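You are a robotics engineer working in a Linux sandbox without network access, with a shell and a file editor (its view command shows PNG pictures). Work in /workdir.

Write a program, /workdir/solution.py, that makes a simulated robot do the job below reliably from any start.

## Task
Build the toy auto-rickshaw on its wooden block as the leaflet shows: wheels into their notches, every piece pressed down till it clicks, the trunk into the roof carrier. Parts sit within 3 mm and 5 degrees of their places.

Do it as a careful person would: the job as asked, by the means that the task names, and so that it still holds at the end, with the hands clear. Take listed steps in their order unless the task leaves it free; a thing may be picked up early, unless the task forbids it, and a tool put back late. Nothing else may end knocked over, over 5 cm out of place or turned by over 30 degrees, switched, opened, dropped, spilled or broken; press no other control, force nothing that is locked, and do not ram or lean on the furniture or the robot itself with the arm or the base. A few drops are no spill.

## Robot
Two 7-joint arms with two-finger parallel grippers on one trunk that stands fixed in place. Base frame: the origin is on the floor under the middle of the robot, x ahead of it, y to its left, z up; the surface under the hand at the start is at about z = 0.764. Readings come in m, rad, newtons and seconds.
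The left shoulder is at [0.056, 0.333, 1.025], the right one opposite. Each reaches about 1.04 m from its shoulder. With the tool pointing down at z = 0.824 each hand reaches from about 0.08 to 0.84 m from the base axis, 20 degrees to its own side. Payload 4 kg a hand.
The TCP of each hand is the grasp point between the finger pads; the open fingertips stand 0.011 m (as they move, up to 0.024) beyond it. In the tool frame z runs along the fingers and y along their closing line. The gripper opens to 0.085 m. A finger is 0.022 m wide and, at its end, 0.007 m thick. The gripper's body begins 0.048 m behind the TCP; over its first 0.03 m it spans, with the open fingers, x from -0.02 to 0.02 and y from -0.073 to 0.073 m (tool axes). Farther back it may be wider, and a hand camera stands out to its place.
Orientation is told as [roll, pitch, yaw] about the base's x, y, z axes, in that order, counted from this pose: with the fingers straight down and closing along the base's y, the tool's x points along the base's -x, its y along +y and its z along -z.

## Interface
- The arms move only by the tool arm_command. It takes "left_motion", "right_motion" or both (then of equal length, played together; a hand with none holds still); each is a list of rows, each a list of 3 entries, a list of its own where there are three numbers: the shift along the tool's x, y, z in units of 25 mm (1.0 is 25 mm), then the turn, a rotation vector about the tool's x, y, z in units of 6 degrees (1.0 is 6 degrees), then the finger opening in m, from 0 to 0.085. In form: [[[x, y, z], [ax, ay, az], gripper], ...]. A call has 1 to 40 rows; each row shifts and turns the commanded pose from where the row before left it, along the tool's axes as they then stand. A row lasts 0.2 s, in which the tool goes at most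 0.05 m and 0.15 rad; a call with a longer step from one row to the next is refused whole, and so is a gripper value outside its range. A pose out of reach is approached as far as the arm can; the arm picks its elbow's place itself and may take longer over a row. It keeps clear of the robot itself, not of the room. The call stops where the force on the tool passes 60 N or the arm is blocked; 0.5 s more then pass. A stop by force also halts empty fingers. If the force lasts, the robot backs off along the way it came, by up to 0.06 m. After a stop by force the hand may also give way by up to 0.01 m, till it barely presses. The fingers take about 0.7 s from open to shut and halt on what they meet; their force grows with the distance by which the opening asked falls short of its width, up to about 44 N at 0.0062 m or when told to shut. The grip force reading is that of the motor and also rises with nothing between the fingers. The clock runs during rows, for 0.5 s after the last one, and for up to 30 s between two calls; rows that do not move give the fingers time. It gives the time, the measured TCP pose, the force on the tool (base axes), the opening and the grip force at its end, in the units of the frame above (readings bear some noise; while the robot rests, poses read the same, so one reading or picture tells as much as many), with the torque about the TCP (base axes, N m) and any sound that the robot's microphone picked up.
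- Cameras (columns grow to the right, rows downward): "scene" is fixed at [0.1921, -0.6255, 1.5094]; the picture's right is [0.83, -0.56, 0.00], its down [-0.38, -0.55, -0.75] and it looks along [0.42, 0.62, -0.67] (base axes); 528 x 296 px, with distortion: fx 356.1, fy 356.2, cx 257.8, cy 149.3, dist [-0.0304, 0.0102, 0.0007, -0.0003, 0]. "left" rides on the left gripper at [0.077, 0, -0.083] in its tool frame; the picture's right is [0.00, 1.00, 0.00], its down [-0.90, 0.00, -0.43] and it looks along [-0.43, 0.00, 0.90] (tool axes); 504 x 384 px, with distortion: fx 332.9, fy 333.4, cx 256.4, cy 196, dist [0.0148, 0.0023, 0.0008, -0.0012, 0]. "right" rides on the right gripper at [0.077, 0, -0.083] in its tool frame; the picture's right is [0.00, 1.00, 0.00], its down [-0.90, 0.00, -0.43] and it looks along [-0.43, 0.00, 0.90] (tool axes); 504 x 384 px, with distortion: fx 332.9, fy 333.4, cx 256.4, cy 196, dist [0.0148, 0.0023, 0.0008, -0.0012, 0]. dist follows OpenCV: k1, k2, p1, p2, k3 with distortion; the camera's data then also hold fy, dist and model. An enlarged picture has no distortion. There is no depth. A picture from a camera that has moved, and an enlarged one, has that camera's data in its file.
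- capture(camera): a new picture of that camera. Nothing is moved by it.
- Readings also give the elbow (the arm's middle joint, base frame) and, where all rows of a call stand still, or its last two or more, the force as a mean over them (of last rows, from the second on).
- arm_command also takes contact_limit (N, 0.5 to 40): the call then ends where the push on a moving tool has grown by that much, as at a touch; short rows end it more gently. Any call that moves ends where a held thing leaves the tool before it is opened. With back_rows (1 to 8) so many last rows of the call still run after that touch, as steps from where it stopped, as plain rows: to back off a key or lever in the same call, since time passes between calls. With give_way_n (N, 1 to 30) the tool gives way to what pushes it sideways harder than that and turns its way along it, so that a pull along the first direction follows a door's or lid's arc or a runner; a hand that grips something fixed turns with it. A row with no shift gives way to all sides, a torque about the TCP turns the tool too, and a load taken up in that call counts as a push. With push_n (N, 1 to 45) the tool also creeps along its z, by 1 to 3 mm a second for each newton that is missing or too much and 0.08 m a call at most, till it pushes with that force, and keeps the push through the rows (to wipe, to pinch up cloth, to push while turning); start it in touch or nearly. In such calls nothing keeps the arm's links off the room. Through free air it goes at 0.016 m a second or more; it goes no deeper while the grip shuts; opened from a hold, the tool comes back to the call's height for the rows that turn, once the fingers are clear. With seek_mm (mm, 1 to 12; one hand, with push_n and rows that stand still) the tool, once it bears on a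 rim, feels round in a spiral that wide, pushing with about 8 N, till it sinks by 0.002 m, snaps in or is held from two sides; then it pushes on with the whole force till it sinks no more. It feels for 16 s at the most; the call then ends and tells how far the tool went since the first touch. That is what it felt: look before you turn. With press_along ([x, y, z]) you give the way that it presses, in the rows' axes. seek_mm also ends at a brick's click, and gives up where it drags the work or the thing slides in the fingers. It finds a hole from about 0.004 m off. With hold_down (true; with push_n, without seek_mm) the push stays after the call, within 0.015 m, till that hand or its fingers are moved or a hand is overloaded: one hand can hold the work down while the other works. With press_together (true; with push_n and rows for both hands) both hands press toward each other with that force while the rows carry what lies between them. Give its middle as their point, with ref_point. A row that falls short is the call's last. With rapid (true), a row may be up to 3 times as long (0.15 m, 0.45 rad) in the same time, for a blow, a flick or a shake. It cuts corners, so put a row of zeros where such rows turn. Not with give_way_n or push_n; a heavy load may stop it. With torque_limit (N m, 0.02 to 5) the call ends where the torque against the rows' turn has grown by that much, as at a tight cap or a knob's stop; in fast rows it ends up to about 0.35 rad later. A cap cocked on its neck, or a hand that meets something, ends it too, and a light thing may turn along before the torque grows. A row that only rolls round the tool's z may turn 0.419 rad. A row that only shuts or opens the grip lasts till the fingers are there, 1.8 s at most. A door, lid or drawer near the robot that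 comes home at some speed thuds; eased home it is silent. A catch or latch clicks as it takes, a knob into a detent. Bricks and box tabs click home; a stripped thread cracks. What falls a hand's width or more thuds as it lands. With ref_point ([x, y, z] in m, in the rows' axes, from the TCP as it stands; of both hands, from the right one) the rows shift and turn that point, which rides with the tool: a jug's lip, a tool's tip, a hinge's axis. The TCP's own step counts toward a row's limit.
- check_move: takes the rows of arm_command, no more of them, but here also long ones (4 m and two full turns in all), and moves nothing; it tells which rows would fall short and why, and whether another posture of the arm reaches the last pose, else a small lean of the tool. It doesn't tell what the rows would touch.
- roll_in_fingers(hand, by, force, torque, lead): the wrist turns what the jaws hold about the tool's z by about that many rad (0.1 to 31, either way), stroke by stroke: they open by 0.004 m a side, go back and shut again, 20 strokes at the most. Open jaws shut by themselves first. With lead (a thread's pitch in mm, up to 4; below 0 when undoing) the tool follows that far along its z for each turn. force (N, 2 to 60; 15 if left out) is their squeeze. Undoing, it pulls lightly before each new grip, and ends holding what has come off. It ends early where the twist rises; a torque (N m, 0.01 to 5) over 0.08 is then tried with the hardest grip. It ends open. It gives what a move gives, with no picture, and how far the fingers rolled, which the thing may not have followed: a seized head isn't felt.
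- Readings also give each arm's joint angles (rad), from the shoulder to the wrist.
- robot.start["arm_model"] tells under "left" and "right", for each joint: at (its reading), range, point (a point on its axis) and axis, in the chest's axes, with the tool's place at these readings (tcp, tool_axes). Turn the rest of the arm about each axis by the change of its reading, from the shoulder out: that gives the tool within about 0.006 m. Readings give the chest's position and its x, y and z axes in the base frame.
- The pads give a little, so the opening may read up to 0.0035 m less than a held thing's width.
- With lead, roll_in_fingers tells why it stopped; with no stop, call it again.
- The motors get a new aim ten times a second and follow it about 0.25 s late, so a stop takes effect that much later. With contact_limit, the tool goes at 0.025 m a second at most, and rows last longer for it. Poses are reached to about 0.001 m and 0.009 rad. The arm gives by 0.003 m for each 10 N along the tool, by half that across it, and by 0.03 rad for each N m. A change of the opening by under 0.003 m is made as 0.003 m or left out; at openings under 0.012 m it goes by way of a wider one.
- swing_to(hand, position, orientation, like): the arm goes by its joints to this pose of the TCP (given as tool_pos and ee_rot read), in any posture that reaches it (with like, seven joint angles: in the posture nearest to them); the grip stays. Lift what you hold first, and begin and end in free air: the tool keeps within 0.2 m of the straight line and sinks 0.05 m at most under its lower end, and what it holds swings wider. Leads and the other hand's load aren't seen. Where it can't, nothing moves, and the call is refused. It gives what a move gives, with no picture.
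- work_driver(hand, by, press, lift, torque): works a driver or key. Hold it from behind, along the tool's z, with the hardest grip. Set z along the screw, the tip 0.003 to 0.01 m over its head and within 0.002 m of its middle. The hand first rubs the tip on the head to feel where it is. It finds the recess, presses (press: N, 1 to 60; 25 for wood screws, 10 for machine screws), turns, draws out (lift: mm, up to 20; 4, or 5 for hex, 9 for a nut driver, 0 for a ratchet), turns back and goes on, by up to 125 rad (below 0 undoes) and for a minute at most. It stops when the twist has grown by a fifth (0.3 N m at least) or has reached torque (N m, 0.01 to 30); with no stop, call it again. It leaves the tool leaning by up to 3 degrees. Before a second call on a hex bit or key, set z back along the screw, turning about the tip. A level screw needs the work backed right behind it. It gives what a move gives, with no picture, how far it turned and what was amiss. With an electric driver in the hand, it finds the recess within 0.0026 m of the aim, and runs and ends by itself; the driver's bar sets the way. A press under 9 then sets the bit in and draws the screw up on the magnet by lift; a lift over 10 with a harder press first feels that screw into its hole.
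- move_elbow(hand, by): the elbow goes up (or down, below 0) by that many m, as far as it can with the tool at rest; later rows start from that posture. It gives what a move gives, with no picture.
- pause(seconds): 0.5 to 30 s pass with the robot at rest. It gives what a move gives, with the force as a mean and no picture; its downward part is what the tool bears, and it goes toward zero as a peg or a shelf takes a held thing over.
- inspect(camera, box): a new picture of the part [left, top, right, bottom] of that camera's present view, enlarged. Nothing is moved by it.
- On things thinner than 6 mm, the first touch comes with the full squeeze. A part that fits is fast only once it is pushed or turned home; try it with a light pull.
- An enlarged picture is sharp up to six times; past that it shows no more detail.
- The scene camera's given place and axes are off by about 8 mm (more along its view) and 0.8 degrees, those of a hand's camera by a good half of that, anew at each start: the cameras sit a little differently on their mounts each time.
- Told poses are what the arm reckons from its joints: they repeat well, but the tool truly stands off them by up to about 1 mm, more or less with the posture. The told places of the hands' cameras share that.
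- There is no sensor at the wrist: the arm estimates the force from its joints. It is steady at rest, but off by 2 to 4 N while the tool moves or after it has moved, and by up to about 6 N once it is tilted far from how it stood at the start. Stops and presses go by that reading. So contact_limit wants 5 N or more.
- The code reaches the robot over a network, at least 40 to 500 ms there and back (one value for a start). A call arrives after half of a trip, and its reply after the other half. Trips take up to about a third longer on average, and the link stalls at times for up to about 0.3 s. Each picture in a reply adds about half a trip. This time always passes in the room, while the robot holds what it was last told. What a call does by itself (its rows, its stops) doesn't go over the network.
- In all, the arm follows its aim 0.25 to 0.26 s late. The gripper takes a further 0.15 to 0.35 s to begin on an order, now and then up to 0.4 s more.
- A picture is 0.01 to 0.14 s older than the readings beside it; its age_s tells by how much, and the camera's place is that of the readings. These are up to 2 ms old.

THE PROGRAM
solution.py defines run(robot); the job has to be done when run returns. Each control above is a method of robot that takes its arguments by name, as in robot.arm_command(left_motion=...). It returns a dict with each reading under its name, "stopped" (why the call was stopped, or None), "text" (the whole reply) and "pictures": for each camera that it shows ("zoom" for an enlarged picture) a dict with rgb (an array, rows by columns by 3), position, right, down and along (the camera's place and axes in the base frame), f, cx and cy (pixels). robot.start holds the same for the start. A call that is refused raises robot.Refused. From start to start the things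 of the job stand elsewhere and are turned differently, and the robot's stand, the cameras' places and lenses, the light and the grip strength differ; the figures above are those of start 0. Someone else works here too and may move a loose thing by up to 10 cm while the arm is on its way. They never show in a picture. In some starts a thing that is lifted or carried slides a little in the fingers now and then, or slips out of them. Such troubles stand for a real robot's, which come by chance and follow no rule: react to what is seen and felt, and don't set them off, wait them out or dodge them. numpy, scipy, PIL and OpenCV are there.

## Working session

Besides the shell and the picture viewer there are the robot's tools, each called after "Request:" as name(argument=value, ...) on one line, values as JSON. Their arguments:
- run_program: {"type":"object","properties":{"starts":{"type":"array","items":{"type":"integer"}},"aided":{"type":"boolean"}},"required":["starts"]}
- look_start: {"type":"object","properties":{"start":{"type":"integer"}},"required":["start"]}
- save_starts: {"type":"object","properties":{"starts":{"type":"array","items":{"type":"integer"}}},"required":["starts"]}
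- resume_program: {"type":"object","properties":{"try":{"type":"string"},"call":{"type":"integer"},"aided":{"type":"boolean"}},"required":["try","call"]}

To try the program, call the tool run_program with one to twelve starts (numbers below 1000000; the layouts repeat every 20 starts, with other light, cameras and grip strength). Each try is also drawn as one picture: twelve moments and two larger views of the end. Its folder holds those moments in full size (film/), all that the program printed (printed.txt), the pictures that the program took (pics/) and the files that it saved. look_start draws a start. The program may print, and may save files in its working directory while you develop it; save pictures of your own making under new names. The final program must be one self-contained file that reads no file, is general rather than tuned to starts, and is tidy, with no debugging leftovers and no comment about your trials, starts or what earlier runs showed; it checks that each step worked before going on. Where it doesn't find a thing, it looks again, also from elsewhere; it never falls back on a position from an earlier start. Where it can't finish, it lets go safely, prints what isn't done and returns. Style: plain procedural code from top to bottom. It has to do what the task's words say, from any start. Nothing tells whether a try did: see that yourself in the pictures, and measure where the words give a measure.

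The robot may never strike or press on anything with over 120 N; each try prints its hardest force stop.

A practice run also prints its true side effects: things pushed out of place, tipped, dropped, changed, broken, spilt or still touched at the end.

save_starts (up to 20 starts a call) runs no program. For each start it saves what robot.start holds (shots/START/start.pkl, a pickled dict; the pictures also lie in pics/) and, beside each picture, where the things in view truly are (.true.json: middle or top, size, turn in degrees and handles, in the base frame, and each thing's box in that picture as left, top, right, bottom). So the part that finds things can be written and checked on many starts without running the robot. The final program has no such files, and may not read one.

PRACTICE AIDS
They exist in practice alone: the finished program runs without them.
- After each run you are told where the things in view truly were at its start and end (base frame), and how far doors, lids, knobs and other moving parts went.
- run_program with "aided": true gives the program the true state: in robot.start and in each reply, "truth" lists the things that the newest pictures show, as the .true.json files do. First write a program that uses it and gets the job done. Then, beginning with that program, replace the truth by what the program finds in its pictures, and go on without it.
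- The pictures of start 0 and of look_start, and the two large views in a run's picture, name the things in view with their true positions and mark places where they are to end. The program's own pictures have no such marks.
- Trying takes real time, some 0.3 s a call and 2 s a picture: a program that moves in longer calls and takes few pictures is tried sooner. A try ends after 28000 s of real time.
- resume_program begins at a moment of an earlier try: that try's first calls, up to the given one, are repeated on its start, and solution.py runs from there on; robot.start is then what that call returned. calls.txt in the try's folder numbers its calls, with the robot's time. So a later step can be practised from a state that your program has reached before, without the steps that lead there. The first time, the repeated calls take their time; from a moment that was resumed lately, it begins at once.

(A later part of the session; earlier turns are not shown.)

```bash
cd /workdir && cat src/l_work.py
```

```text
# ---------------------------------------------------------------- handling a piece

STAND_OFF, LOW_HOVER, OVERHANG = 45, 0.012, 0.075
HOPS = [*np.zeros((2, 3)), *about(EZ, [0, 180, 60, 240, 120, 300]) @ EX * 0.0017, *about(EZ, np.arange(30, 360, 60)) @ EX * 0.003]


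def lower(job, hand, depth, force, stride=1.5 * MM):
    """Lowers the tool slowly by the depth or till it meets the force."""
    move(job, hand, [shifted(job[hand]["tool"], -EZ * depth)], stride, rest=2, contact_limit=force)


def ease_off(job, hand, free):
    """Raises the tool till it bears about as little as it did in free air."""
    for _ in range(5):
        push = job[hand]["force"][2] - free
        if push > 5:
            move(job, hand, [shifted(job[hand]["tool"], EZ * (push - 2) / 2.2 * MM)], 4 * MM, rest=2)


def push_down(job, hand, free, force, lowest):
    """Pushes down step by step till a click is heard, the tool bears the force or it has sunk to the lowest height."""
    arm = job[hand]
    for _ in range(14):
        missing = force - (arm["force"][2] - free)
        if job["clicked"] or missing < 3 or arm["tool"][2, 3] < lowest:
            break
        move(job, hand, [shifted(arm["tool"], -EZ * min(4, missing / 2) * MM)], 1.5 * MM, rest=2)
    ease_off(job, hand, free)


def let_go(job, hand, opening):
    arm = job[hand]
    set_opening(job, hand, opening)
    arm["holds"], arm["stays"] = None, False
    move(job, hand, [arm["tool"] @ offset(0, 0, -STAND_OFF)], 0.012, rest=2)


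def pick_up(job, name, plan):
    """Takes the piece, from where it lies or from the other hand, and lifts it; tells whether the hand holds it."""
    hand, arm, planned, giver = plan["hand"], job[plan["hand"]], job["poses"][name], giver_of(job)
    set_opening(job, hand, plan["come"])
    if not travel(job, hand, planned @ plan["lean"] @ plan["grasp"] @ offset(0, 0, -STAND_OFF), rest=2):
        return False
    if not track(job, hand, name):
        return False
    T = job["poses"][name]
    goal = T @ plan["lean"] @ plan["grasp"]
    if distance_between(T, planned) > 0.012 or hand_clearance(goal, plan["come"], obstacles(job, [name]), MM) < 0.3 * MM:
        return False
    move(job, hand, [goal @ offset(0, 0, 10 - STAND_OFF), goal], 0.005, rest=2, contact_limit=10)
    arm["held_width"] = plan["width"]
    miss = inverse(arm["tool"]) @ goal
    if np.linalg.norm(miss[:3, 3]) < 0.003:
        set_opening(job, hand, 0)
    forget(job, name, T)
    if arm["opening"] or not still_held(arm):
        let_go(job, hand, plan["come"])
        return False
    arm["holds"] = name
    arm["grip"] = rigid(rotation(rotation_vector(miss[:3, :3]) * EY), miss[:3, 3] * [1, 0, 1]) @ inverse(plan["grasp"])
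    if giver:
        let_go(job, giver, min(WIDEST, job[giver]["width"] + 10))
    else:
        move(job, hand, [shifted(arm["tool"], EZ * 0.018)], 0.005, rest=1)
    return True


def shove(job, name):
    """Pushes a piece that no hand can take a little way with shut fingers; it then has to be looked at anew.

    Where that can't be done either, the piece may have been mistaken, and its search begins afresh."""
    plan = plan_shove(job, name)
    if plan:
        hand, first, last = plan
        set_opening(job, hand, 0)
        if travel(job, hand, shifted(first, EZ * 0.04), rest=2):
            if come_down(job, hand, first, 0):
                move(job, hand, [last], 0.004, rest=2, contact_limit=8)
            tool = shifted(job[hand]["tool"], 0.15 * (first - last)[:3, 3])
            move(job, hand, [tool, shifted(tool, EZ * 0.04)], 0.01, rest=1)
    forget(job, name, job["poses"][name] if plan else job["poses"]["board"] @ KIT[name]["pocket"])


def bring_over(job, hand, end):
    """Carries the held piece to a height over its end pose where it is clear of everything."""
    arm, things = job[hand], obstacles(job)
    load = job["shapes"][arm["holds"]], arm["grip"]
    tools = [shifted(end @ inverse(arm["grip"]), EZ * height) for height in np.arange(0.025, 0.13, 0.01)]
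    tools = [tool for tool, strain in zip(tools, postures(hand, tools)[1]) if strain < np.inf]
    if not tools:
        return False
    goal = max(tools, key=lambda tool: hand_clearance(tool, arm["width"], things, 0.012, load))
    return travel(job, hand, goal, rest=2)


def come_down(job, hand, goal, height):
    """Lines the tool up over the goal, then lowers it to the height over it; tells whether the way was free."""
    level = rigid(goal[:3, :3], np.r_[goal[:2, 3], max(job[hand]["tool"][2, 3], goal[2, 3] + height)])
    move(job, hand, [level, shifted(goal, EZ * height)], 0.005, rest=2, contact_limit=8)
    return job[hand]["tool"][2, 3] < goal[2, 3] + height + 0.004


def hold_out(job, name, plan):
    """Holds the piece where the other hand can take it; tells whether it got there."""
    arm = job[plan["hand"]]
    arm["stays"] = travel(job, plan["hand"], plan["end"] @ inverse(arm["grip"]), rest=2)
    return arm["stays"]


def set_down(job, name, plan):
    """Stands the held piece on the board; tells whether it got there."""
    hand, arm = plan["hand"], job[plan["hand"]]
    if not bring_over(job, hand, plan["end"]):
        return False
    check_grip(job, hand)
    goal, free = plan["end"] @ inverse(arm["grip"]), arm["force"][2]
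    come_down(job, hand, goal, 0.005)
    lower(job, hand, arm["tool"][2, 3] - goal[2, 3] + 0.002, 5, 0.7 * MM)
    ease_off(job, hand, free)
    job["poses"][name] = shifted(plan["end"], (arm["tool"][:3, 3] - goal[:3, 3]) * [1, 1, 0])
    let_go(job, hand, plan["go"])
    return True


def nearly_home(job, name, T):
    """Whether the piece at this pose is in its notch or tray, or has its peg in the socket."""
    home = job["poses"]["frame"] @ KIT[name]["place"]
    x, y, z = T[:3, 3] - home[:3, 3]
    if KIT[name]["clicks"]:
        return np.hypot(x, y) < 0.003 and z < 0.0052 and alike(name, T, home) < 9
    return np.linalg.norm([x, y, z]) < 0.0024 and alike(name, T, home) < (9 if KIT[name]["twins"] is ROLLING else 4)


def line_up(job, hand, home, hop):
    """Brings the held piece just over its place, as the cameras now show both; gives the tool's pose there or None."""
    arm = job[hand]
    if not still_held(arm) or not check_grip(job, hand):
        return None
    goal = shifted(job["poses"]["frame"] @ home @ inverse(arm["grip"]), hop)
    roomy = hand_clearance(goal, arm["width"], obstacles(job), MM) > -2 * MM - np.linalg.norm(hop)
    return goal if roomy and come_down(job, hand, goal, LOW_HOVER) else None


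def feel_down(job, hand, name, goal):
    """Lowers the held piece and, where its peg gets past the rim, pushes as hard as the grip allows; tells whether it sank in."""
    arm, entry = job[hand], KIT[name]
    free, lever = arm["force"][2], np.linalg.norm((goal @ arm["grip"] - goal)[:2, 3])
    lower(job, hand, arm["tool"][2, 3] - goal[2, 3] + 0.002, 10 if entry["clicks"] else 5)
    firm = entry["clicks"] and entry["place"][0, 3] < OVERHANG and arm["tool"][2, 3] < goal[2, 3] + 0.0068
    push_down(job, hand, free, min(38, 0.6 / lever) if firm else 0, goal[2, 3] - 0.002)
    return arm["tool"][2, 3] < goal[2, 3] + (0.0052 if entry["clicks"] else 0.003)


def insert(job, name, plan):
    """Puts the held piece into its place and lets go; tells whether it went in.

    Where it lands on the rim, it is lifted, looked at again and tried a little to the sides."""
    hand, arm = plan["hand"], job[plan["hand"]]
    home = inverse(job["poses"]["frame"]) @ plan["end"]
    for k, hop in enumerate(HOPS):
        if k % 3 == 0 and (not bring_over(job, hand, job["poses"]["frame"] @ home) or line_up(job, hand, home, hop) is None):
            return False
        goal = line_up(job, hand, home, hop)
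        if goal is None:
            return False
        sunk = feel_down(job, hand, name, goal)
        if job["clicked"] or (sunk and check_grip(job, hand) and nearly_home(job, name, arm["tool"] @ arm["grip"])):
            job["poses"][name] = job["poses"]["frame"] @ home
            let_go(job, hand, plan["go"])
            return True
        move(job, hand, [shifted(arm["tool"], EZ * max(0.005, goal[2, 3] + LOW_HOVER - arm["tool"][2, 3]))], 0.005, rest=2)
    return False


def over_socket(name, points):
    """Which points, in the piece's axes, lie over a socket that a fingertip could slip into."""
    rims = np.reshape(KIT[name]["model"]()[1], (-1, 4, 4, 3))[:, :, 0, :2]
    low, high = rims.min(1), rims.max(1)
    return ((points[..., None, :2] > low) & (points[..., None, :2] < high) & (high - low > 8 * MM)).all(-1).any(-1)


def press_poses(job, name, hands, room):
    """The hand and the tool pose that put shut fingertips on the piece's top, as near over its peg as there is room."""
    shape, T = job["shapes"][name], job["poses"][name]
    top = shape["skin"]["p"][shape["skin"]["n"][:, 2] > 0.95]
    top = top[~hidden(shape, EZ * 2.0, top)]
    top = top[np.argsort(np.linalg.norm(top[:, :2], axis=1))[:400:4]]
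    turns = about(EZ, np.arange(0, 360, 30)) @ levelled(T)[:3, :3] @ POINTING_DOWN
    tools = np.array([rigid(R, point + EZ * fingertip(0) * MM) for point in carry(T, top) for R in turns])
    lever = np.repeat(np.linalg.norm(top[:, :2], axis=1), len(turns))
    tips = np.array([(x, y, fingertip(0)) for x in (-7, 7) for y in (-2.5, 2.5)]) * MM
    unsure = over_socket(name, np.array([carry(inverse(T) @ tool, tips) for tool in tools])).sum(1)
    bounds = np.ravel([lever / 0.004 + unsure + reach_cost(job, hand, tools, 0 * lever) + room(tools) for hand in hands])
    others = obstacles(job, [name])

    def tightness(k):
        tool = tools[k % len(tools)]
        gap = min(hand_clearance(shifted(tool, EZ * up), 0, others, 4 * MM) for up in (-0.003, 0.01))
        return 3 * MM / gap if gap > MM and hand_clearance(shifted(tool, EZ * 3 * MM), 0, [(shape, T)], 3 * MM) > 2 * MM else np.inf

    k, _ = cheapest(bounds, tightness)
    return (None, None) if k is None else (hands[k // len(tools)], tools[k % len(tools)])


def touch_top(job, name, hands=HANDS, room=lambda tools: 0):
    """Brings shut fingertips down on the piece; gives the hand and the force that it bore in free air."""
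    hand, goal = press_poses(job, name, hands, room)
    if hand is None:
        return None, 0
    set_opening(job, hand, 0)
    if not travel(job, hand, shifted(goal, EZ * 0.03), rest=2):
        return None, 0
    come_down(job, hand, goal, 0.006)
    free = job[hand]["force"][2]
    lower(job, hand, 0.011, 8)
    return hand, free


def press_home(job, name):
    """Presses the piece, whose peg is in its socket, down with shut fingers; gives the hand that did.

    Where the piece lies beyond the block, the other hand holds the vehicle's rear down meanwhile."""
    forward, holder, hands, room = job["poses"]["frame"][:3, 0], None, HANDS, lambda tools: 0
    if KIT[name]["place"][0, 3] > OVERHANG:
        rear = "left" if forward[1] < 0 else "right"
        holder, _ = touch_top(job, "passenger seat", [rear], lambda tools: 3 + 3 * tools[:, :3, 0] @ forward)
    if holder:
        move(job, holder, [], rest=3, push_n=12, hold_down=True)
        job[holder]["stays"] = True
        hands, room = [OTHER[holder]], lambda tools: 3 - 3 * tools[:, :3, 0] @ forward
    hand, free = touch_top(job, name, hands, room)
    if hand:
        push_down(job, hand, free, 56, job[hand]["tool"][2, 3] - 0.006)
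    for used in filter(None, (hand, holder)):
        move(job, used, [shifted(job[used]["tool"], EZ * 0.045)], 0.01, rest=2)
        job[used]["stays"] = False
    if hand and holder:
        park(job, holder)
    return hand


def put_aside(job, hand):
    """Frees the hand: a piece that it still holds is lowered onto a free part of the board."""
    arm, name = job[hand], job[hand]["holds"]
    shape, T = job["shapes"][name], arm["tool"] @ arm["grip"]
    job["poses"].pop(name, None)
    if arm["width"] > 0.8:
        bottom = carry(T, shape["hull"])[:, 2].min()
        base = np.r_[carry(T, shape["middle"])[:2], bottom]
        for spot in free_spots(job, name, min(shape["reach"], 0.04)):
            if bring_over(job, hand, shifted(T, spot - base)):
                lower(job, hand, 0.13, 6, 3 * MM)
                break
    forget(job, name, arm["tool"] @ arm["grip"])
    let_go(job, hand, min(WIDEST, max(arm["width"], arm["held_width"]) + 12))


def make_fast(job, hand, name):
    """Checks the piece that was let go at its place and presses it till it clicks; tells whether it is home."""
    home = inverse(job["poses"]["frame"]) @ job["poses"][name]
    seated = job["clicked"]
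    for presses_left in (2, 1, 0):
        if seated or hand is None or not inspect_piece(job, hand, name) or not nearly_home(job, name, job["poses"][name]):
            break
        if not KIT[name]["clicks"]:
            return True
        if presses_left:
            hand = press_home(job, name)
            seated = job["clicked"]
        else:
            seated = distance_between(job["poses"][name], job["poses"]["frame"] @ home) < MM
    if seated:
        job["poses"][name] = job["poses"]["frame"] @ home
    else:
        forget(job, name, job["poses"][name])
    return seated


def carry_out(job, name, plan):
    """Makes the planned move; tells whether the piece is home. Tool poses at which it fails are shunned from then on."""
    hand, start = plan["hand"], job["poses"][name] @ plan["lean"]
    job["clicked"] = False
    if not pick_up(job, name, plan):
        job[hand]["shunned"].append(start @ plan["grasp"])
    elif not dict(place=insert, stop=set_down, handover=hold_out)[plan["kind"]](job, name, plan):
        if still_held(job[hand]):
            job[hand]["shunned"].append(plan["end"] @ plan["grasp"])
        put_aside(job, hand)
    elif plan["kind"] == "place":
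        return make_fast(job, hand, name)
    return False


def fit_piece(job, name):
    """Brings the piece to its place, finding it anew as often as it gets away; tells whether it sits there."""
    for hand in HANDS:
        job[hand]["shunned"] = []
    for _ in range(14):
        if giver := giver_of(job):
            park(job, OTHER[giver])
            job["poses"].pop(name, None)
            if not still_held(job[giver]) or not check_grip(job, giver):
                put_aside(job, giver)
                continue
            job["poses"][name] = job[giver]["tool"] @ job[giver]["grip"]
        elif not recover(job, name):
            return False
        plan = plan_move(job, name)
        if plan is None and giver:
            put_aside(job, giver)
        elif plan is None:
            shove(job, name)
        elif carry_out(job, name, plan):
            job["fitted"].append(name)
            job["shapes"]["vehicle"] = vehicle_shape(fast_pieces(job))
            return True
    return False
```

```bash
cd /workdir && cat src/l_sight.py src/m_run.py src/f_world.py x_dev.py && cat t41.py t42.py t43.py
```

```text
# ---------------------------------------------------------------- following the work by sight

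def step_grid(first, second, axis, reach, pitch=1.2 * MM, count=10):
    """Small steps along two directions and about an axis, as rows of shift and turn."""
    k = np.array(list(itertools.product(range(-count, count + 1), repeat=3)))
    return np.c_[k[:, :2] @ np.array([first, second]) * pitch, k[:, 2:] * axis * min(1.25 * pitch / reach, 35 * pitch)]


def likeliest_step(job, name, T, views, steps, pivot, pitch):
    """The pose, of those that the steps about the pivot lead to, whose edges and colours the views bear out best."""
    shape, blockers = job["shapes"][name], known_things(job, [name])
    turns = rotation(steps[:, 3:]).swapaxes(1, 2)
    merit = -0.002 * np.linalg.norm(steps * np.repeat([1, shape["reach"]], 3), axis=1) / pitch

    def pixels_of(view, points):
        return project(view, (carry(T, points) - pivot) @ turns + (pivot + steps[:, None, :3]))[0]

    for view in views:
        edges = edges_in_view(shape, T, view, blockers, 140)
        if len(edges["p"]) < 10:
            continue
        scale = min(1, project(view, pivot)[1] / view["f"] / (0.6 * pitch))
        image, valid = (cv2.resize(view[key], None, None, scale, scale, cv2.INTER_AREA) for key in ("image", "free"))
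        maps = edge_maps(dict(image=image, valid=valid))
        pixels = pixels_of(view, edges["p"])
        dx, dy = (pixels_of(view, edges["p"] + edges["along"] * MM) - pixels).T
        x, y = np.clip(np.round((pixels + 0.5) * scale - 0.5), 0, np.array(maps.shape[:0:-1]) - 1).astype(int).T
        layers = np.round(np.arctan2(dx, -dy) / np.pi * EDGE_BINS).astype(int) % EDGE_BINS
        merit += np.average(maps[layers, y, x], 0, np.where(edges["soft"], 0.15, 1.0))
        eye = carry(inverse(T), view["T"][:3, 3])
        probes, paints, signs = colour_probes(shape, eye, visible_edges(shape, eye), 50)
        seen = in_sight(view, carry(T, probes), blockers)
        if seen.any():
            pixels = pixels_of(view, probes[seen])
            merit += 0.5 * (colour_evidence(job, view, pixels, paints[seen]) * sample(view["free"], pixels)) @ signs[seen] / len(signs)
    return nudged(T, steps[merit.argmax()], pivot)


def follow(job, name, T, views, freedom, pivot, stiffness, pitch=1.2 * MM, count=10):
    """Fits a thing that may have slid along two directions and turned about an axis; gives the score and the pose.

    The farther it would have gone, the more clearly the pictures have to speak for that."""
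    shape, blockers = job["shapes"][name], known_things(job, [name])
    leap = likeliest_step(job, name, T, views, step_grid(*freedom, shape["reach"], pitch, count), pivot, pitch)
    near, far = (refine_pose(shape, start, views, blockers, (2.5 * pitch / MM, 2, 1.5, 1, 1, 0.7), stiffness) for start in (T, leap))
    stayed, went = ((judge(job, name, U, views), U) for U in (near, far))
    way = np.linalg.norm(carry(far, shape["hull"]) - carry(near, shape["hull"]), axis=1).mean()
    return went if score_of(went) > score_of(stayed) + min(0.14, 0.025 * way / MM) else stayed


def borne_out(score, expected, found):
    """Whether a fit is to be trusted; a lower score will do where the thing is found just where it was expected."""
    return score > (0.22 if distance_between(expected, found) < 0.0025 else 0.4)


def picture_of(job, hand, name, T):
    return take_picture(job, hand, carry(T, job["shapes"][name]["hull"]), 0.016)


def track(job, hand, name):
    """Corrects the pose of a resting piece by a picture from close by; tells whether the piece is still there."""
    T = job["poses"][name]
    score, found = follow(job, name, T, [picture_of(job, hand, name, T)], np.eye(3), carry(T, job["shapes"][name]["middle"]),
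                          stiffness_of(3, 0.2, 1, 5))
    if borne_out(score, T, found):
        job["poses"][name] = found
    else:
        forget(job, name, T)
    return name in job["poses"]


def see_vehicle(job, hand, view, freedom, stiffness):
    """The vehicle's pose as the view shows it past the piece in the working hand, or None."""
    T = job["poses"]["frame"]
    view = dict(view, blockers=view["blockers"] + [(dict(shape, shrink=-2 * MM), U) for shape, U in hand_things(job, hand)[2:]])
    view["free"] = cv2.erode(1 - silhouette(view, view["blockers"]), np.ones((5, 5)))
    score, found = follow(job, "vehicle", T, [view], freedom, T[:3, 3], stiffness, count=7)
    return found if borne_out(score, T, found) else None


def both_views(job, hand, name, T):
    """Pictures of a piece near the pose T from the working hand and from the other, which watches from its lookout.

    The vehicle is set to where the working hand's camera finds it, and the other camera is shifted to agree with that.
    So the small errors of both arms drop out."""
    frame = job["poses"]["frame"]
    own, other = (picture_of(job, camera, "vehicle", frame) for camera in (hand, OTHER[hand]))
    views = [picture_of(job, hand, name, T)]
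    found = see_vehicle(job, hand, own, np.eye(3), stiffness_of(2, 0.02, 0.01, 0.3))
    if found is not None:
        shift_board(job, levelled(shifted(found, EZ * (frame[2, 3] - found[2, 3]))))
    found = see_vehicle(job, hand, other, other["T"][:3, :3].T * [[1], [1], [0]], stiffness_of(0.7, 0.7, 0.01, 0.02))
    if found is not None:
        view = picture_of(job, OTHER[hand], name, T)
        views.append(dict(view, T=job["poses"]["frame"] @ inverse(found) @ view["T"]))
    return views


def check_grip(job, hand):
    """Sees how the piece sits in the fingers, where it may have slid and turned; tells whether it could be made out."""
    arm, name = job[hand], job[hand]["holds"]
    views = both_views(job, hand, name, arm["tool"] @ arm["grip"])
    T, R = arm["tool"] @ arm["grip"], np.kron(np.eye(2), arm["tool"][:3, :3])
    stiffness = R @ np.diag(8 / np.r_[np.full(3, MM), np.radians([0.7, 1.5, 0.7])] ** 2) @ R.T
    fits = []
    for pitch, count in ((1.2 * MM, 10), (3 * MM, 12)):
        if not fits or fits[0][0] < 0.4:
            fits.append(follow(job, name, T, views, arm["tool"][:3, [0, 2, 1]].T, arm["tool"][:3, 3], stiffness, pitch, count))
    score, found = max(fits, key=score_of)
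    if borne_out(score, T, found):
        arm["grip"] = inverse(arm["tool"]) @ found
    return borne_out(score, T, found)


def inspect_piece(job, hand, name):
    """Corrects the pose of a piece that was let go in the vehicle; tells whether it could be made out there."""
    views = both_views(job, hand, name, job["poses"][name])
    T = job["poses"][name]
    score, found = follow(job, name, T, views, T[:3, [0, 2, 1]].T, T[:3, 3], stiffness_of(2, 3, 3, 3), count=7)
    if score > 0.3:
        job["poses"][name] = found
    return score > 0.3
# ---------------------------------------------------------------- the job

STEPS = [("rear axle", "front wheel"), ("floor", "mudguard"), ("driver seat", "passenger seat", "headlamp"), ("handlebar",),
         ("rear shell", "cowl"), ("windscreen",), ("right door", "left door"), ("canopy",), ("roof carrier", "trunk")]


def build(job):
    if not any(get_bearings(job) for _ in range(3)):
        return
    for name in KIT:
        if name not in job["poses"]:
            locate(job, name, job["survey"])
    for name in itertools.chain(*STEPS):
        if not fit_piece(job, name):
            return


def run(robot):
    job = start_job(robot)
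    build(job)
    if giver := giver_of(job):
        put_aside(job, giver)
    for hand in HANDS:
        park(job, hand)
    missing = [name for name in KIT if name not in job["fitted"]]
    print("Not fitted: " + ", ".join(missing) if missing else "The rickshaw is built.")
# ---------------------------------------------------------------- what is known about the room

def table_model():
    return [box(4000, 4000, (-100, 0), "wood")], []


@functools.cache
def keep_out_zones():
    """Room beside and behind the board (in its axes) where other household things may stand."""
    zones = [box(2000, (480, 900), (TABLE_TOP, 260), "wood"),
             *pair(lambda s: box((s * 520, s * 1000), (160, 480), (TABLE_TOP, 130), "wood")),
             *pair(lambda s: box((s * 660, s * 1000), (-100, 160), (TABLE_TOP, 150), "wood"))]
    return [build_shape([zone], pitch=2000.0) for zone in zones]


def start_job(robot):
    job = dict(robot=robot, table=0.764, poses={}, fitted=[], clicked=False, survey=[], last_seen={},
               shapes={name: shape_of(entry["model"]) for name, entry in KIT.items()})
    job["shapes"].update(frame=shape_of(frame_model), board=shape_of(board_model, 4.0), leaflet=shape_of(leaflet_model, 6.0))
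    job["shapes"]["vehicle"] = job["shapes"]["frame"]
    job.update({hand: dict(opening=WIDEST, holds=None, stays=True, shunned=[]) for hand in HANDS})
    take_reading(job, robot.start)
    for hand in HANDS:
        arm, picture = job[hand], robot.start["pictures"][hand]
        arm["lens"] = dict(f=picture["f"], c=np.array([picture["cx"], picture["cy"]]),
                           size=np.array(picture["rgb"].shape[1::-1]))
        arm["pairs"] = [(arm["reading"], camera_pose(picture))]
        match_told_poses(arm)
        arm["mount"] = arm["told_mount"]
    return job


def fast_pieces(job):
    return tuple(name for name in job["fitted"] if KIT[name]["clicks"])


def known_things(job, without=()):
    """The (shape, pose) of all that is known to stand about; "vehicle" names the frame with what is fast on it."""
    without = [*without, "frame", *fast_pieces(job)] if "vehicle" in without else without
    return [(job["shapes"][name], T) for name, T in job["poses"].items() if name not in without]


def hand_things(job, hand):
    """The hand where it stands and the piece in it."""
    arm = job[hand]
    load = [(job["shapes"][arm["holds"]], arm["tool"] @ arm["grip"])] if arm["holds"] else []
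    return [(shape, arm["tool"]) for shape in hand_shapes(arm["width"])] + load


def obstacles(job, without=()):
    zones = [(zone, job["poses"]["board"]) for zone in keep_out_zones()] if job["poses"] else []
    return [(shape_of(table_model, 2000.0), rigid(p=EZ * job["table"])), *zones, *known_things(job, without)]


def forget(job, name, T):
    """Notes that the piece, last seen at this pose, has to be looked for."""
    job["poses"].pop(name, None)
    job["last_seen"][name] = carry(T, job["shapes"][name]["middle"])


def shift_board(job, frame):
    """Notes a new pose of the frame. The board is loose, and all that stands on it has gone along."""
    change, board = levelled(frame @ inverse(job["poses"]["frame"])), inverse(job["poses"]["board"])
    low, high = job["shapes"]["board"]["bounds"][:, :2]
    for name, T in job["poses"].items():
        place = (board @ T)[:2, 3]
        if (low < place).all() and (place < high).all():
            job["poses"][name] = change @ T
import resource,pickle,time,traceback,sys,os,warnings
warnings.filterwarnings("ignore","Gimbal")
CAP=2300
_log=open('log.txt','w'); _t0=time.time(); _store=[]; _job=[None]; _depth=[0]
def _fmt(a):
    if isinstance(a,np.ndarray):
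        if a.shape==(4,4):
            B=_job[0]['poses'].get('board',np.eye(4)) if _job[0] else np.eye(4); D=inverse(B)@a
            return '<%.1f %.1f %.1f|%.1f %.1f %.1f>'%(*D[:3,3]*1000,*Rotation.from_matrix(D[:3,:3]).as_euler('xyz',degrees=True))
        return str(np.round(a,3).tolist()) if a.size<=7 else 'arr%s'%(a.shape,)
    if isinstance(a,dict): return '' if 'poses' in a else 'v%d'%a['id'] if 'id' in a else '{%s}'%' '.join('%s:%s'%(k,_fmt(v)) for k,v in a.items()) if len(a)<10 else 'dict'
    if isinstance(a,(list,tuple)): return '['+' '.join(_fmt(x) for x in a[:8])+']'
    if isinstance(a,(float,np.floating)): return '%.3g'%a
    return str(a)[:150]
def log(*a): print('%4.0f'%(_job[0] or {}).get('clock',0),' '*_depth[0]+' '.join(_fmt(x) for x in a),file=_log,flush=True)
def _trace(name):
    f=globals()[name]
    def g(*a,**k):
        _depth[0]+=1; t=time.process_time()
        try: r=f(*a,**k)
        finally: _depth[0]-=1
        log(name,*a,*k.values(),'->',r,'(%.0fs)'%(time.process_time()-t) if time.process_time()-t>2 else ''); return r
    globals()[name]=g
_enlarge=enlarge
def enlarge(job,hand,corners):
    v=_enlarge(job,hand,corners); v['id']=len(_store)
    _store.append(dict(jpg=cv2.imencode('.jpg',v['rgb'],[cv2.IMWRITE_JPEG_QUALITY,96,cv2.IMWRITE_JPEG_SAMPLING_FACTOR,cv2.IMWRITE_JPEG_SAMPLING_FACTOR_444])[1],f=v['f'],c=v['c'],told=v['told'],hand=hand,width=v['width'],poses=dict(job['poses']),holds=job[hand]['holds'],grip=job[hand].get('grip'),clock=job.get('clock'),other=(job[OTHER[hand]]['tool'],job[OTHER[hand]]['width'],job[OTHER[hand]]['holds'],job[OTHER[hand]].get('grip')),fitted=list(job['fitted'])))
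    job['calls']+=1
    return v
_take_reading=take_reading
def take_reading(job,reply):
    _job[0]=job; job['clock']=reply.get('clock',0); job['calls']=job.get('calls',-1)+1
    job['text']=reply.get('text','')
    if reply.get('stopped') or 'heard' in job['text']: log('  !',str(reply.get('stopped') or '')[:130],*[l for l in job['text'].split('\n') if 'heard' in l])
    if 'truth' in reply: job['truth']=reply['truth']
    return _take_reading(job,reply)
def dump(job):
    keep=lambda arm:{k:v for k,v in arm.items() if k!='evidence'}
    pickle.dump(dict(pics=_store,poses=job['poses'],table=job['table'],fitted=job['fitted'],survey=[v['id'] for v in job['survey']],**{h:keep(job[h]) for h in HANDS}),open('dump.pkl','wb'))

def _d(A,B):
    D=inverse(A)@B; return '(%.1f %.1f %.1f|%.1f %.1f %.1f)'%(*D[:3,3]*1000,*np.degrees(rotation_vector(D[:3,:3])))
def _wrap(name):
    def deco(w):
        f=globals()[name]; globals()[name]=lambda *a,**k: w(f,*a,**k)
    return deco
def _short(name):
    @_wrap(name)
    def _(f,job,*a):
        _depth[0]+=1
        try: r=f(job,*a)
        finally: _depth[0]-=1
        log(name,a[0] if a else '','->',r); return r
_notes=[]
@_wrap('follow')
def _(f,job,name,T,views,*a,**k):
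    r=f(job,name,T,views,*a,**k); who=sys._getframe(2).f_code.co_name
    if name=='vehicle': _notes.append('%s%d %.2f%s'%(views[0]['hand'][0],views[0]['id'],r[0],'(%.1f %.1f %.1f)'%tuple((inverse(T)@r[1])[:3,3]*1000)))
    else: log(who,*views,'%.2f'%r[0],_d(T,r[1]),*(['|',*_notes] if _notes else [])); _notes.clear()
    return r
@_wrap('plan_move')
def _(f,job,name):
    if job['clock']>CAP: raise RuntimeError('time cap')
    t=time.process_time(); p=f(job,name); tl=lambda T:np.degrees(np.arccos(np.clip(-T[2,2],-1,1)))
    if p is None: log('PLAN',name,job['poses'][name],'NONE'); return p
    T=job['poses'][name]; tip=carry(p['grasp'],EZ*fingertip(p['width'])*MM)/MM
    log('PLAN',name,T,'%s w%.0f come%.0f go%.0f tilt %.0f>%.0f tip(%.0f %.0f %.0f) lean%.0f'%(p['hand'][0],p['width'],p['come'],p.get('go',0),tl(T@p['lean']@p['grasp']),tl(p['end']@p['grasp']),*tip,angle_between(p['lean'],np.eye(4))),*([p['kind'].upper(),p['end']] if p['kind']!='place' else []),'%.0fs'%(time.process_time()-t)); return p
@_wrap('move')
def _(f,job,hand,poses,*a,**k):
    arm=job[hand]; r=f(job,hand,poses,*a,**k); who=sys._getframe(2).f_code.co_name
    if who in('lower','push_down') or 'push_n' in k or (r and who!='travel'):
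        held=inverse(job['poses']['frame'])@arm['tool']@(arm['grip'] if arm['holds'] else offset(0,0,fingertip(0)))
        if arm['holds']: held=shifted(held,-KIT[arm['holds']]['place'][:3,3])
        log(who,{a:b for a,b in k.items() if a in('contact_limit','push_n')},'at',np.round(held[:3,3]*1000,1),'F',np.round(arm['force'],1),'w%.1f'%arm['width'],job['text'][:200].replace('\n',' ') if 'push_n' in k else '')
    return r
_find_path=find_path
def find_path(job,hand,goal):
    r=_find_path(job,hand,goal)
    if r is None: log('NOPATH',hand,job[hand]['tool'],goal)
    return r
for _n in 'get_bearings locate search pick_up insert set_down hold_out press_home put_aside fit_piece'.split(): _short(_n)
@_wrap('study')
def _(f,job,name,centre):
    n=len(_store); r=f(job,name,centre); log('study',name,'v%d..'%n,r,job.get('score'),job['poses'].get(name)); return r
@_wrap('fit_anywise')
def _(f,job,*a):
    r=f(job,*a); job['score']=r[0]; return r
@_wrap('build')
def _(f,job):
    try: f(job)
    except Exception: log('CRASH'); traceback.print_exc(file=_log); _log.flush()
    log('END fitted',len(job['fitted']),'calls',job['calls'],'pics',len(_store),'real %.0f'%(time.time()-_t0)); dump(job)

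@_wrap('fit_piece')
def _(f,job,name):
    if name in job['fitted']: return True
    if not os.path.exists('base.pkl'): pickle.dump({h:job[h]['evidence'].astype(np.float16) for h in HANDS},open('base.pkl','wb'))
    state={k:({a:b for a,b in v.items() if a!='evidence'} if k in HANDS else v) for k,v in job.items() if k not in('robot','shapes','survey','truth')}
    pickle.dump(state,open('ck_%s.pkl'%name.replace(' ','_'),'wb')); log('==',name,'call',job['calls'],'rss',resource.getrusage(0).ru_maxrss//1000,'frame',np.round(job['poses']['frame'][:3,3]*1000,1).tolist())
    return f(job,name)

@_wrap('plan_shove')
def _(f,job,name):
    r=f(job,name); log('SHOVE',r); return r
from h import *
import warnings; warnings.filterwarnings('ignore')
job,V=load_dump('026',229)
B=job['poses']['board']
def pose(*a): return B@rigid(Rotation.from_euler('xyz',a[3:],degrees=True).as_matrix(),np.array(a[:3])*MM)
start=pose(60.9,131.3,10.0,179.0,-57.1,155.3); goal=pose(236.7,31.3,37.1,-180.0,45.0,170.0)
job['poses'].pop('roof carrier',None)
hand='right'; arm=job[hand]; arm['tool']=start; arm['joints']=postures(hand,start)[0][0]; arm['opening']=0; arm['width']=54
arm['holds']='roof carrier'; arm['grip']=inverse(start)@shifted(pose(56.2,133.2,-11.5,-179.6,12.2,-25.4),EZ*0.018)
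print(start,postures(hand,[start,goal]))
for h in job['table']+np.arange(0.12,0.45,0.04): print(h,raised(hand,start,h)[:3,3],raised(hand,goal,h)[:3,3])
print(find_path(job,hand,goal) is None)
things=obstacles(job)+hand_things(job,'left'); names=['table']+['z%d'%k for k in range(5)]+list(job['poses'])+['lf','lw']
load=(job['shapes']['roof carrier'],arm['grip'])
for h in np.r_[0,job['table']+np.arange(0.12,0.45,0.04)]:
    top,over=raised(hand,start,h),raised(hand,goal,h)
    joints = arm["joints"] + np.subtract(*postures(hand, [top, start])[0])
    sweep=joint_path(hand,top,joints,over)
    def worst(Ts):
        r=min((hand_clearance(T,54,[t],0.03,load),n) for T in Ts for n,t in zip(names,things)); return '%s %.1f'%(r[1],r[0]*1000)
    print('%.2f'%h,len(sweep),worst([start]),worst([goal]),worst(sweep),'|',worst(between(start,top,0.015)),worst(between(over,goal,0.015)))
# replay check_grip calls with large changes
from h import *
import re,warnings; warnings.filterwarnings('ignore')
def state(job,V,i):
    v=V[i]; hand=v['hand']; o=OTHER[hand]
    job['poses']=dict(v['poses']); job['fitted']=list(v['fitted']); job['shapes']['vehicle']=vehicle_shape(fast_pieces(job))
    job[hand].update(tool=steady_tool(job[hand],v['told']),width=v['width'],holds=v['holds'],grip=v['grip'])
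    job[o].update(tool=v['other'][0],width=v['other'][1],holds=None)
    return hand
if __name__=='__main__':
  _follow=follow
  import h as H
  def follow(job,name,T,views,freedom,pivot,stiffness,pitch=1.2*MM,count=10):
    if name=='vehicle': return _follow(job,name,T,views,freedom,pivot,stiffness,pitch,count)
    shape, blockers = job["shapes"][name], known_things(job, [name])
    leap = likeliest_step(job, name, T, views, step_grid(*freedom, shape["reach"], pitch, count), pivot, pitch)
    near, far = (refine_pose(shape, start, views, blockers, (2.5 * pitch / MM, 2, 1.5, 1, 1, 0.7), stiffness) for start in (T, leap))
    way=lambda A,B:np.linalg.norm(carry(A, shape["hull"]) - carry(B, shape["hull"]), axis=1).mean()/MM
    sh=[in_sight(v,carry(T,visible_edges(shape,carry(inverse(T),v['T'][:3,3]))['p']),blockers).mean() for v in views]
    print('   at %.2f near %.2f (%.1f mm %.0f°) far %.2f (%.1f mm %.0f°) seen'%(judge(job,name,T,views),judge(job,name,near,views),way(T,near),angle_between(T,near),judge(job,name,far,views),way(T,far),angle_between(T,far)),np.array(sh),end='')
    return 1,T
  H.follow=follow
  for d in sorted(glob.glob('runs/%s_start*/dump.pkl'%sys.argv[1]))[int(sys.argv[2])::2]:
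    st=int(d.split('start')[1].split('/')[0]); job,V=load_dump(sys.argv[1],st)
    for l in open(d.replace('dump.pkl','log.txt')):
        m=re.match(r' *(\d+) +check_grip v(\d+) v(\d+) ([\d.]+) \((.*?)\|(.*?)\) \| ',l)
        if not m: continue
        p,r=np.array(m[5].split(),float),np.array(m[6].split(),float)
        if np.linalg.norm(p)<2.5 and np.linalg.norm(r)<3.5: continue
        i=int(m[2]); hand=state(job,V,i-2); q=[V[i-2],V[i-1],V[i],V[i+1]]
        H.picture_of=lambda *a:q.pop(0)
        h=(inverse(job['poses']['frame'])@job[hand]['tool']@job[hand]['grip'])[2,3]-KIT[job[hand]['holds']]['place'][2,3]
        print(st,m[1],job[hand]['holds'][:9],'v%d h%.0f'%(i,h*1000),end=''); check_grip(job,hand); print()
# tilt of the vehicle in the vehicle views
from t42 import *
import h as H
run=sys.argv[1]
for st in map(int,sys.argv[2:]):
    job,V=load_dump(run,st); last=None
    for l in open(f'runs/{run}_start{st}/log.txt'):
        m=re.match(r' *(\d+) +(check_grip) v(\d+) v(\d+) .* \| ',l)
        if not m: continue
        i=int(m[3]); hand=state(job,V,i-2); nm=job[hand]['holds']
        if nm==last: continue
        last=nm; out=[]; F=job['poses']['frame']
        for v in (V[i-2],V[i-1]):
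            v=dict(v,blockers=v['blockers']+[(dict(s,shrink=-2*MM),U) for s,U in hand_things(job,hand)[2:]])
            T=refine_pose(job['shapes']['vehicle'],F,[v],known_things(job,['vehicle']),(6,5,4,3,2,1.5,1,1),stiffness_of(3,3,3,3))
            D=inverse(F)@T; out.append('%.2f (%4.1f %4.1f %4.1f|%4.1f %4.1f %4.1f)'%(judge(job,'vehicle',T,[v]),*D[:3,3]*1000,*np.degrees(rotation_vector(D[:3,:3]))))
        print(st,'%-9s'%nm[:9],*out,flush=True)
```

```bash
cd /workdir && cat src/b_models.py
```

```text
# ---------------------------------------------------------------- the kit
# Vehicle axes: x forward, z up, origin in the mouth of the frame's main socket. A piece's origin is its peg's root.

def pair(make):
    return [make(-1), make(1)]


def frame_model():
    solids = [box((-50, 55), 72, (-16, 0), "grey"), box((-125.3, -117.3), 54, (-16, 0), "grey"),
              box((55, 77), 40, (-16, 0), "grey")]
    for back, notch, front, inner, outer in ((-125.3, -85.3, -50, 27, 36), (77, 105.2, 118.2, 9, 18)):
        for y in ((inner, outer), (-inner, -outer)):
            solids.append(box((back, front), y, (-16, -8), "grey"))
            solids += [prism([(end, -8), (end, 0), (notch + s * 5.2, 0), (notch + s * 3.8, -2), (notch + s * 3.8, -8)],
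                             y, "grey") for end, s in ((back, -1), (front, 1))]
    return solids, mouth((0, 0, 0), 40.8, 24.8) + mouth((66, 0, 0), 10.8, 22.8)


def tyre(y):
    return [turned(1, [(y - 7.5, 22), (y - 4.5, 24.9), (y + 4.5, 24.9), (y + 7.5, 22)], "black", sides=28),
            turned(1, [(y - 7.8, 15), (y + 7.8, 15)], "yellow", sides=20)]


def axle_model():
    return tyre(-45.5) + tyre(45.5) + [turned(1, [(-45, 3.5), (45, 3.5)], "chrome", sides=12)], []


def wheel_model():
    return tyre(0) + [turned(1, [(-17, 3.5), (17, 3.5)], "chrome", sides=12)], []


def floor_model():
    sockets = [(-115, 0, 10.6, 40.6), (-76, 0, 24.6, 30.6), (7, 0, 16.6, 22.6), (30, 0, 8.6, 8.6),
               (46.5, 0, 9.6, 40.6), (-8, 48, 60.6, 4.6), (-8, -48, 60.6, 4.6)]
    return ([box((-55, 55), 110, (0, 9), "green"), box((-125, -55), 74, (0, 9), "green"),
             box((-17, -9), 55.6, (6, 43.2), "green", 1.9), peg(40, 24, "green")],
            [rim for x, y, length, width in sockets for rim in mouth((x, y, 9), length, width)])


def mudguard_model():
    cheek = [(10, 0), (45.5, 0), (59.7, 19.7), (59.7, 21), (48.1, 25), (10, 25)]
    return ([box((-8.9, 48.1), 35.7, (25, 35), "green"), box((-8.9, 10), 35.7, (0, 25), "green"), peg(10, 22, "green"),
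             prism([(48.1, 35), (61.1, 30.5), (68.5, 19.6), (66.3, 17.8), (48.1, 25)], 35.7, "green"),
             *pair(lambda s: prism(cheek, (s * 17.85, s * 13.85), "green"))], mouth((31.9, 0, 35), 10.6, 10.6))


def headlamp_model():
    return [turned(0, [(-11.1, 5.9), (-4.1, 10.8), (8.2, 10.8)], "chrome", (0, 0, 13.9)),
            turned(0, [(8.2, 10), (10.6, 7.6), (12, 2)], "yellow", (0, 0, 13.9)),
            box(14, 14, (0, 6), "grey", 0.6), peg(10, 10, "chrome")], []


def driver_seat_model():
    return [box(24, 33.8, (0, 24), "tan", 4), peg(16, 22, "tan")], []


def passenger_seat_model():
    return [box((-22.8, 18.8), 67.4, (0, 21.7), "red", 3.6), box((-22.8, -12.2), 67.4, (17, 55.7), "red", 3.6),
            peg(24, 30, "red")], []


def handlebar_model():
    return [box(10.2, 10.8, (0, 51), "black", 0.6), turned(1, [(-17, 4.1), (17, 4.1)], "black", (0, 0, 53), 16),
            peg(8, 8, "black"), *pair(lambda s: turned(1, [(s * 17, 5.1), (s * 33, 5.1)], "red", (0, 0, 53), 16))], []


def shell_model():
    return ([box(20, 109.8, (51, 89.2), "black"), box(20, 109.8, (17, 51), "green"), box(20, 73, (0, 17), "green"),
             peg(10, 40, "green"), box((-10.6, -9), 60.5, (60, 80), "white"), box((-10.6, -9), 106, (42, 47), "yellow"),
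             *pair(lambda s: box((-11, -9), (s * 36, s * 50), (24, 32), "red")),
             *pair(lambda s: box((10, 56.4), (s * 50.4, s * 54.7), (17, 51), "green")),
             *pair(lambda s: prism([(10, 51), (42.4, 51), (27, 88.8), (10, 88.8)], (s * 50.4, s * 54.7), "black"))],
            mouth((0, 0, 89.2), 10.6, 36.8))


def cowl_model():
    return ([box(17, 83.9, (40, 49), "green"), box(17, 83.9, (0, 42.5), "green", 2.2), peg(9, 40, "green"),
             box((7, 8.9), 80, (32.5, 38), "yellow"),
             *pair(lambda s: box((7, 9), (s * 28, s * 38), (18.3, 26.3), "yellow"))], mouth((0, 0, 49), 4.6, 48.6))


def windscreen_model():
    return [box(6, 82, (0, 5.8), "black"), box(6, 82, (35, 39.8), "black"), peg(4, 48, "black"),
            *pair(lambda s: box(6, (s * 35, s * 41), (5.8, 35), "black"))], []


def door_model():
    return [box(85.7, 5, (0, 80.8), "green"), peg(60, 4, "green"), box(85, 5.8, (20.5, 25.5), "yellow")], []


def canopy_model():
    visor = [(153.6, 11.8), (168.2, 9.1), (176.9, 0.6), (175.5, -2.1), (153.6, 4.8)]
    return [box((-12, 154.6), 114, (0, 11.8), "black", 0.4), prism(visor, 109.6, "black"), peg(10, 36, "black"),
            box((107.6, 117.2), 43.7, (8, 32.7), "yellow", 2.6)], mouth((50, 0, 11.8), 24.6, 20.6)


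def carrier_model():
    return [box(68, 54, (0, 3.8), "white"), peg(24, 20, "white"),
            *pair(lambda s: box((s * 28, s * 34), 54, (3.8, 13.3), "white")),
            *pair(lambda s: box(56, (s * 20, s * 27), (3.8, 13.3), "white"))], []


def trunk_model():
    return [box(54, 37.6, (0.3, 25.7), "blue", 1.6),
            *pair(lambda s: box((s * 13.7, s * 16.3), 38.4, (0, 26), "yellow", 1))], []


BOARD_TOP, TRAY_TOP, TABLE_TOP = -33, -25, -41


def board_model():
    fittings = [((-410, -155), (-109.5, 196.5), TRAY_TOP), ((160, 400), (-109.5, 196.5), TRAY_TOP),
                ((105, 160), (97, 153), TRAY_TOP), ((-88, -81.5), (88, 201), -28), ((-49, -42.5), (88, 201), -28),
                ((2.5, 9.5), (124.5, 168), -28), ((41, 48), (124.5, 168), -28), ((7.5, 43), (127.5, 136.5), -20.7),
                ((7.5, 43), (154, 165), -20.7), ((-57.7, 62.2), 87.5, -17), ((-125.4, -114.5), 69, -17),
                ((-135.6, -125.5), 59, -11), *pair(lambda s: ((-50, 62.2), (s * 36.3, s * 43.8), -11)),
                *pair(lambda s: ((56, 62.2), (s * 21, s * 36.3), -11))]
    return [box((-424, 415), (-119, 210), (TABLE_TOP, BOARD_TOP), "wood"),
            *[box(x, y, (BOARD_TOP, top), "walnut") for x, y, top in fittings]], []


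def leaflet_model():
    """The sheet as if it lay flat, its lower edge along x."""
    cells = [mouth((x, y, 0), 101.6, 88.4) for x in (-152.4, -50.8, 50.8, 152.4) for y in (51.2, 139.6, 228)]
    return [box(423, (-1, 299), (-4, 0), "paper")], [rim for cell in cells for rim in cell]


HALF_TURN = [np.eye(4), rigid(about(EZ, 180))]
ROLLING = [rigid(about(EZ, flip) @ about(EY, spin)) for flip in (0, 180) for spin in range(0, 360, 15)]


def piece(model, place, pocket, pinches, twins=(np.eye(4),), clicks=True):
    """place and pocket: where the origin goes and where the board keeps it. twins: turns that leave it the same.

    A pinch is (closing axis, x range, y range, z range): a box whose two faces across that axis the pads may hold."""
    return dict(model=model, place=offset(*place), pocket=offset(*pocket), pinches=pinches, twins=twins, clicks=clicks)


DOOR_PINCHES = [(1, 85, 5, (0, 81)), (2, (32, 43), 5, (0, 81)), (2, (-43, -32), 5, (0, 81))]
KIT = {
    "rear axle": piece(axle_model, (-85.3, 0, -4.8), (-65.3, 145, -8),
                       [(0, 7, 60, 2), (1, 34, (38, 53), 34), (0, 50, (41, 50), 2)], ROLLING, False),
    "front wheel": piece(wheel_model, (105.2, 0, -4.8), (25, 145, -8),
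                         [(1, 20, 15.4, (6, 21)), (0, 50, 9, 2)], ROLLING, False),
    "floor": piece(floor_model, (0, 0, 0.2), (-240, -50, TRAY_TOP),
                   [(0, (-17, -9), 52, (9, 41)), (1, (-16, -10), 55.6, (9, 41)), (1, (-125, -55), 74, (0, 9)),
                    (1, 40, 24, (-6, 0)), (2, 110, 110, (0, 9))]),
    "mudguard": piece(mudguard_model, (66, 0, 0.2), (-195.1, 145, TRAY_TOP),
                      [(1, (-9, 47.5), 35.7, (0, 35)), (2, (10, 44), 35.7, (0, 35)), (2, 8, 20, (-7.3, 35))]),
    "headlamp": piece(headlamp_model, (97.9, 0, 35.4), (-185, 65, TRAY_TOP),
                      [(1, (-4, 8), 21.6, (13, 15)), (0, (-11.1, 12), 6, (11, 17)), (1, 13, 14, (0, 4)),
                       (2, 8, 6, (-7.3, 24.7))]),
    "driver seat": piece(driver_seat_model, (7, 0, 10), (-295, 65, TRAY_TOP),
                         [(0, 24, 26, (4, 20)), (1, 16, 33.8, (4, 20)), (2, 14, 20, (-7.3, 24))], HALF_TURN),
    "passenger seat": piece(passenger_seat_model, (-76, 0, 9.4), (-375, 65, TRAY_TOP),
                            [(0, (-22.8, -12.2), 60, (23, 52)), (1, (-19, 15), 67.4, (4, 18)),
                             (1, (-19, -16), 67.4, (18, 52)), (0, (-22.8, 18.8), 60, (4, 18)),
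                             *pair(lambda s: (2, (-10, 15), (s * 16, s * 30), (0, 21.7)))]),
    "handlebar": piece(handlebar_model, (30, 0, 9.4), (-240, 65, TRAY_TOP),
                       [(0, 10.2, 10, (0, 54)), (1, 9, 10.8, (0, 47)), (1, 7, 66, (50, 56))], HALF_TURN),
    "rear shell": piece(shell_model, (-115, 0, 9.2), (341, 125, TRAY_TOP),
                        [(0, (-10.3, 10), 100, (17, 89)), (0, 20, 73, (0, 17)), (1, 20, 73, (0, 17)),
                         *pair(lambda s: (1, (12, 56), (s * 50.4, s * 54.7), (17, 51))),
                         *pair(lambda s: (2, (12, 26), (s * 50.4, s * 54.7), (17, 88.8)))]),
    "cowl": piece(cowl_model, (46.5, 0, 9.2), (280, 125, TRAY_TOP),
                  [(0, (-8.5, 8.7), 82, (2, 49)), (2, 8, 38, (-7.3, 49)),
                   *pair(lambda s: (2, 14, (s * 22, s * 41), (0, 49)))]),
    "windscreen": piece(windscreen_model, (46.5, 0, 58.4), (230, 125, TRAY_TOP),
                        [(0, 6, 82, (35, 39.8)), (2, 3, 46, (-7.3, 39.8)),
                         *pair(lambda s: (0, 6, (s * 35, s * 41), (0, 39.8))),
                         *pair(lambda s: (2, 6, (s * 30, s * 41), (0, 39.8)))], HALF_TURN),
    "right door": piece(door_model, (-8, -48, 9.3), (-355, 130, TRAY_TOP), DOOR_PINCHES, HALF_TURN),
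    "left door": piece(door_model, (-8, 48, 9.3), (-355, 170, TRAY_TOP), DOOR_PINCHES, HALF_TURN),
    "canopy": piece(canopy_model, (-115, 0, 99.3), (195, -50, TRAY_TOP),
                    [(0, (107.6, 117.2), 38, (12, 30)), (1, (109.6, 115.2), 43.7, (12, 30)), (0, 10, 36, (-6, 0)),
                     (2, (-11, 153), 114, (0, 11.8))]),
    "roof carrier": piece(carrier_model, (-65, 0, 111.2), (130, 125, TRAY_TOP),
                          [(1, 68, 54, (0, 13.3)), (0, 68, 54, (0, 13.3))], HALF_TURN),
    "trunk": piece(trunk_model, (-65, 0, 115), (375, 45, TRAY_TOP),
                   [(1, 50, 37.8, (2, 24)), (0, 54, 34, (2, 24)), (2, 50, 34, (0, 26))], HALF_TURN, False),
}


@functools.cache
def shape_of(model, pitch=2.0):
    return build_shape(*model(), pitch=pitch)


@functools.cache
def vehicle_shape(names):
    """The frame with the named pieces on it, as one shape."""
    solids, rims = frame_model()
    for name in names:
        shift, (bodies, openings) = KIT[name]["place"][:3, 3], KIT[name]["model"]()
        solids += [moved(body, shift) for body in bodies]
        rims += [[a + shift, b + shift, *normals] for a, b, *normals in openings]
    return build_shape(solids, rims)


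# ---------------------------------------------------------------- the gripper (tool axes)

PAD_WIDTH, PAD_LENGTH, WIDEST = 22, 37.5, 85


def fingertip(opening):
    """How far the fingertips stand beyond the TCP; they swing forward as they shut (mm)."""
    return np.sqrt(57.5 ** 2 - (opening / 2 - 5.7) ** 2) - 33


def open_pads_model():
    tip = fingertip(WIDEST)
    outline = [(s * (7.4 + 3.6 * np.cos(a)), tip - 3.6 + 3.6 * np.sin(a)) for s in (-1, 1) for a in np.radians([0, 30, 60, 90])]
    outline += pair(lambda s: (s * PAD_WIDTH / 2, tip - PAD_LENGTH))
    return [*pair(lambda s: prism(outline, (s * 42.7, s * 44.5), "black")),
            *pair(lambda s: prism(outline, (s * 44.5, s * 49.7), "grey"))], []


@functools.cache
def finger_shape(opening):
    y, tip = opening / 2, fingertip(opening)

    def link(outline, width, s):
        return solid([(x, s * out, z) for out, z in outline for x in span(width)], "black")

    solids = []
    for s in (-1, 1):
        solids += [box(PAD_WIDTH, (s * y, s * (y + 7)), (tip - PAD_LENGTH, tip), "black"),
                   box(15, (s * (y + 7), s * (y + 13.5)), (tip - PAD_LENGTH, tip - 6), "black"),
                   link([(y, tip - 37.5), (y + 14, tip - 35), (y + 31, tip - 38), (y + 33, tip - 56), (y - 3, tip - 56)],
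                        28, s),
                   link([(y - 3, tip - 54), (y + 33, tip - 54), (67, -62), (69, -93), (6, -93), (6, -70)], 39, s)]
    return build_shape(solids, pitch=3.0)


def wrist_model():
    palm = [(x, s * y, z) for x in (-17, 17) for s in (-1, 1) for y, z in ((20, -45), (42, -76), (42, -95))]
    return [solid(palm, "black"), turned(2, [(-78, 22), (-95, 39), (-150, 39)], "black", sides=8),
            turned(2, [(-150, 48), (-350, 48)], "black", sides=8), box((-54, -30), 54, (-122, -82), "black"),
            prism([(30, -125), (30, -100), (58, -84), (80, -74), (98, -104), (76, -118)], 34, "black")], []


def hand_shapes(opening):
    return finger_shape(round(opening)), shape_of(wrist_model, 8.0)
```

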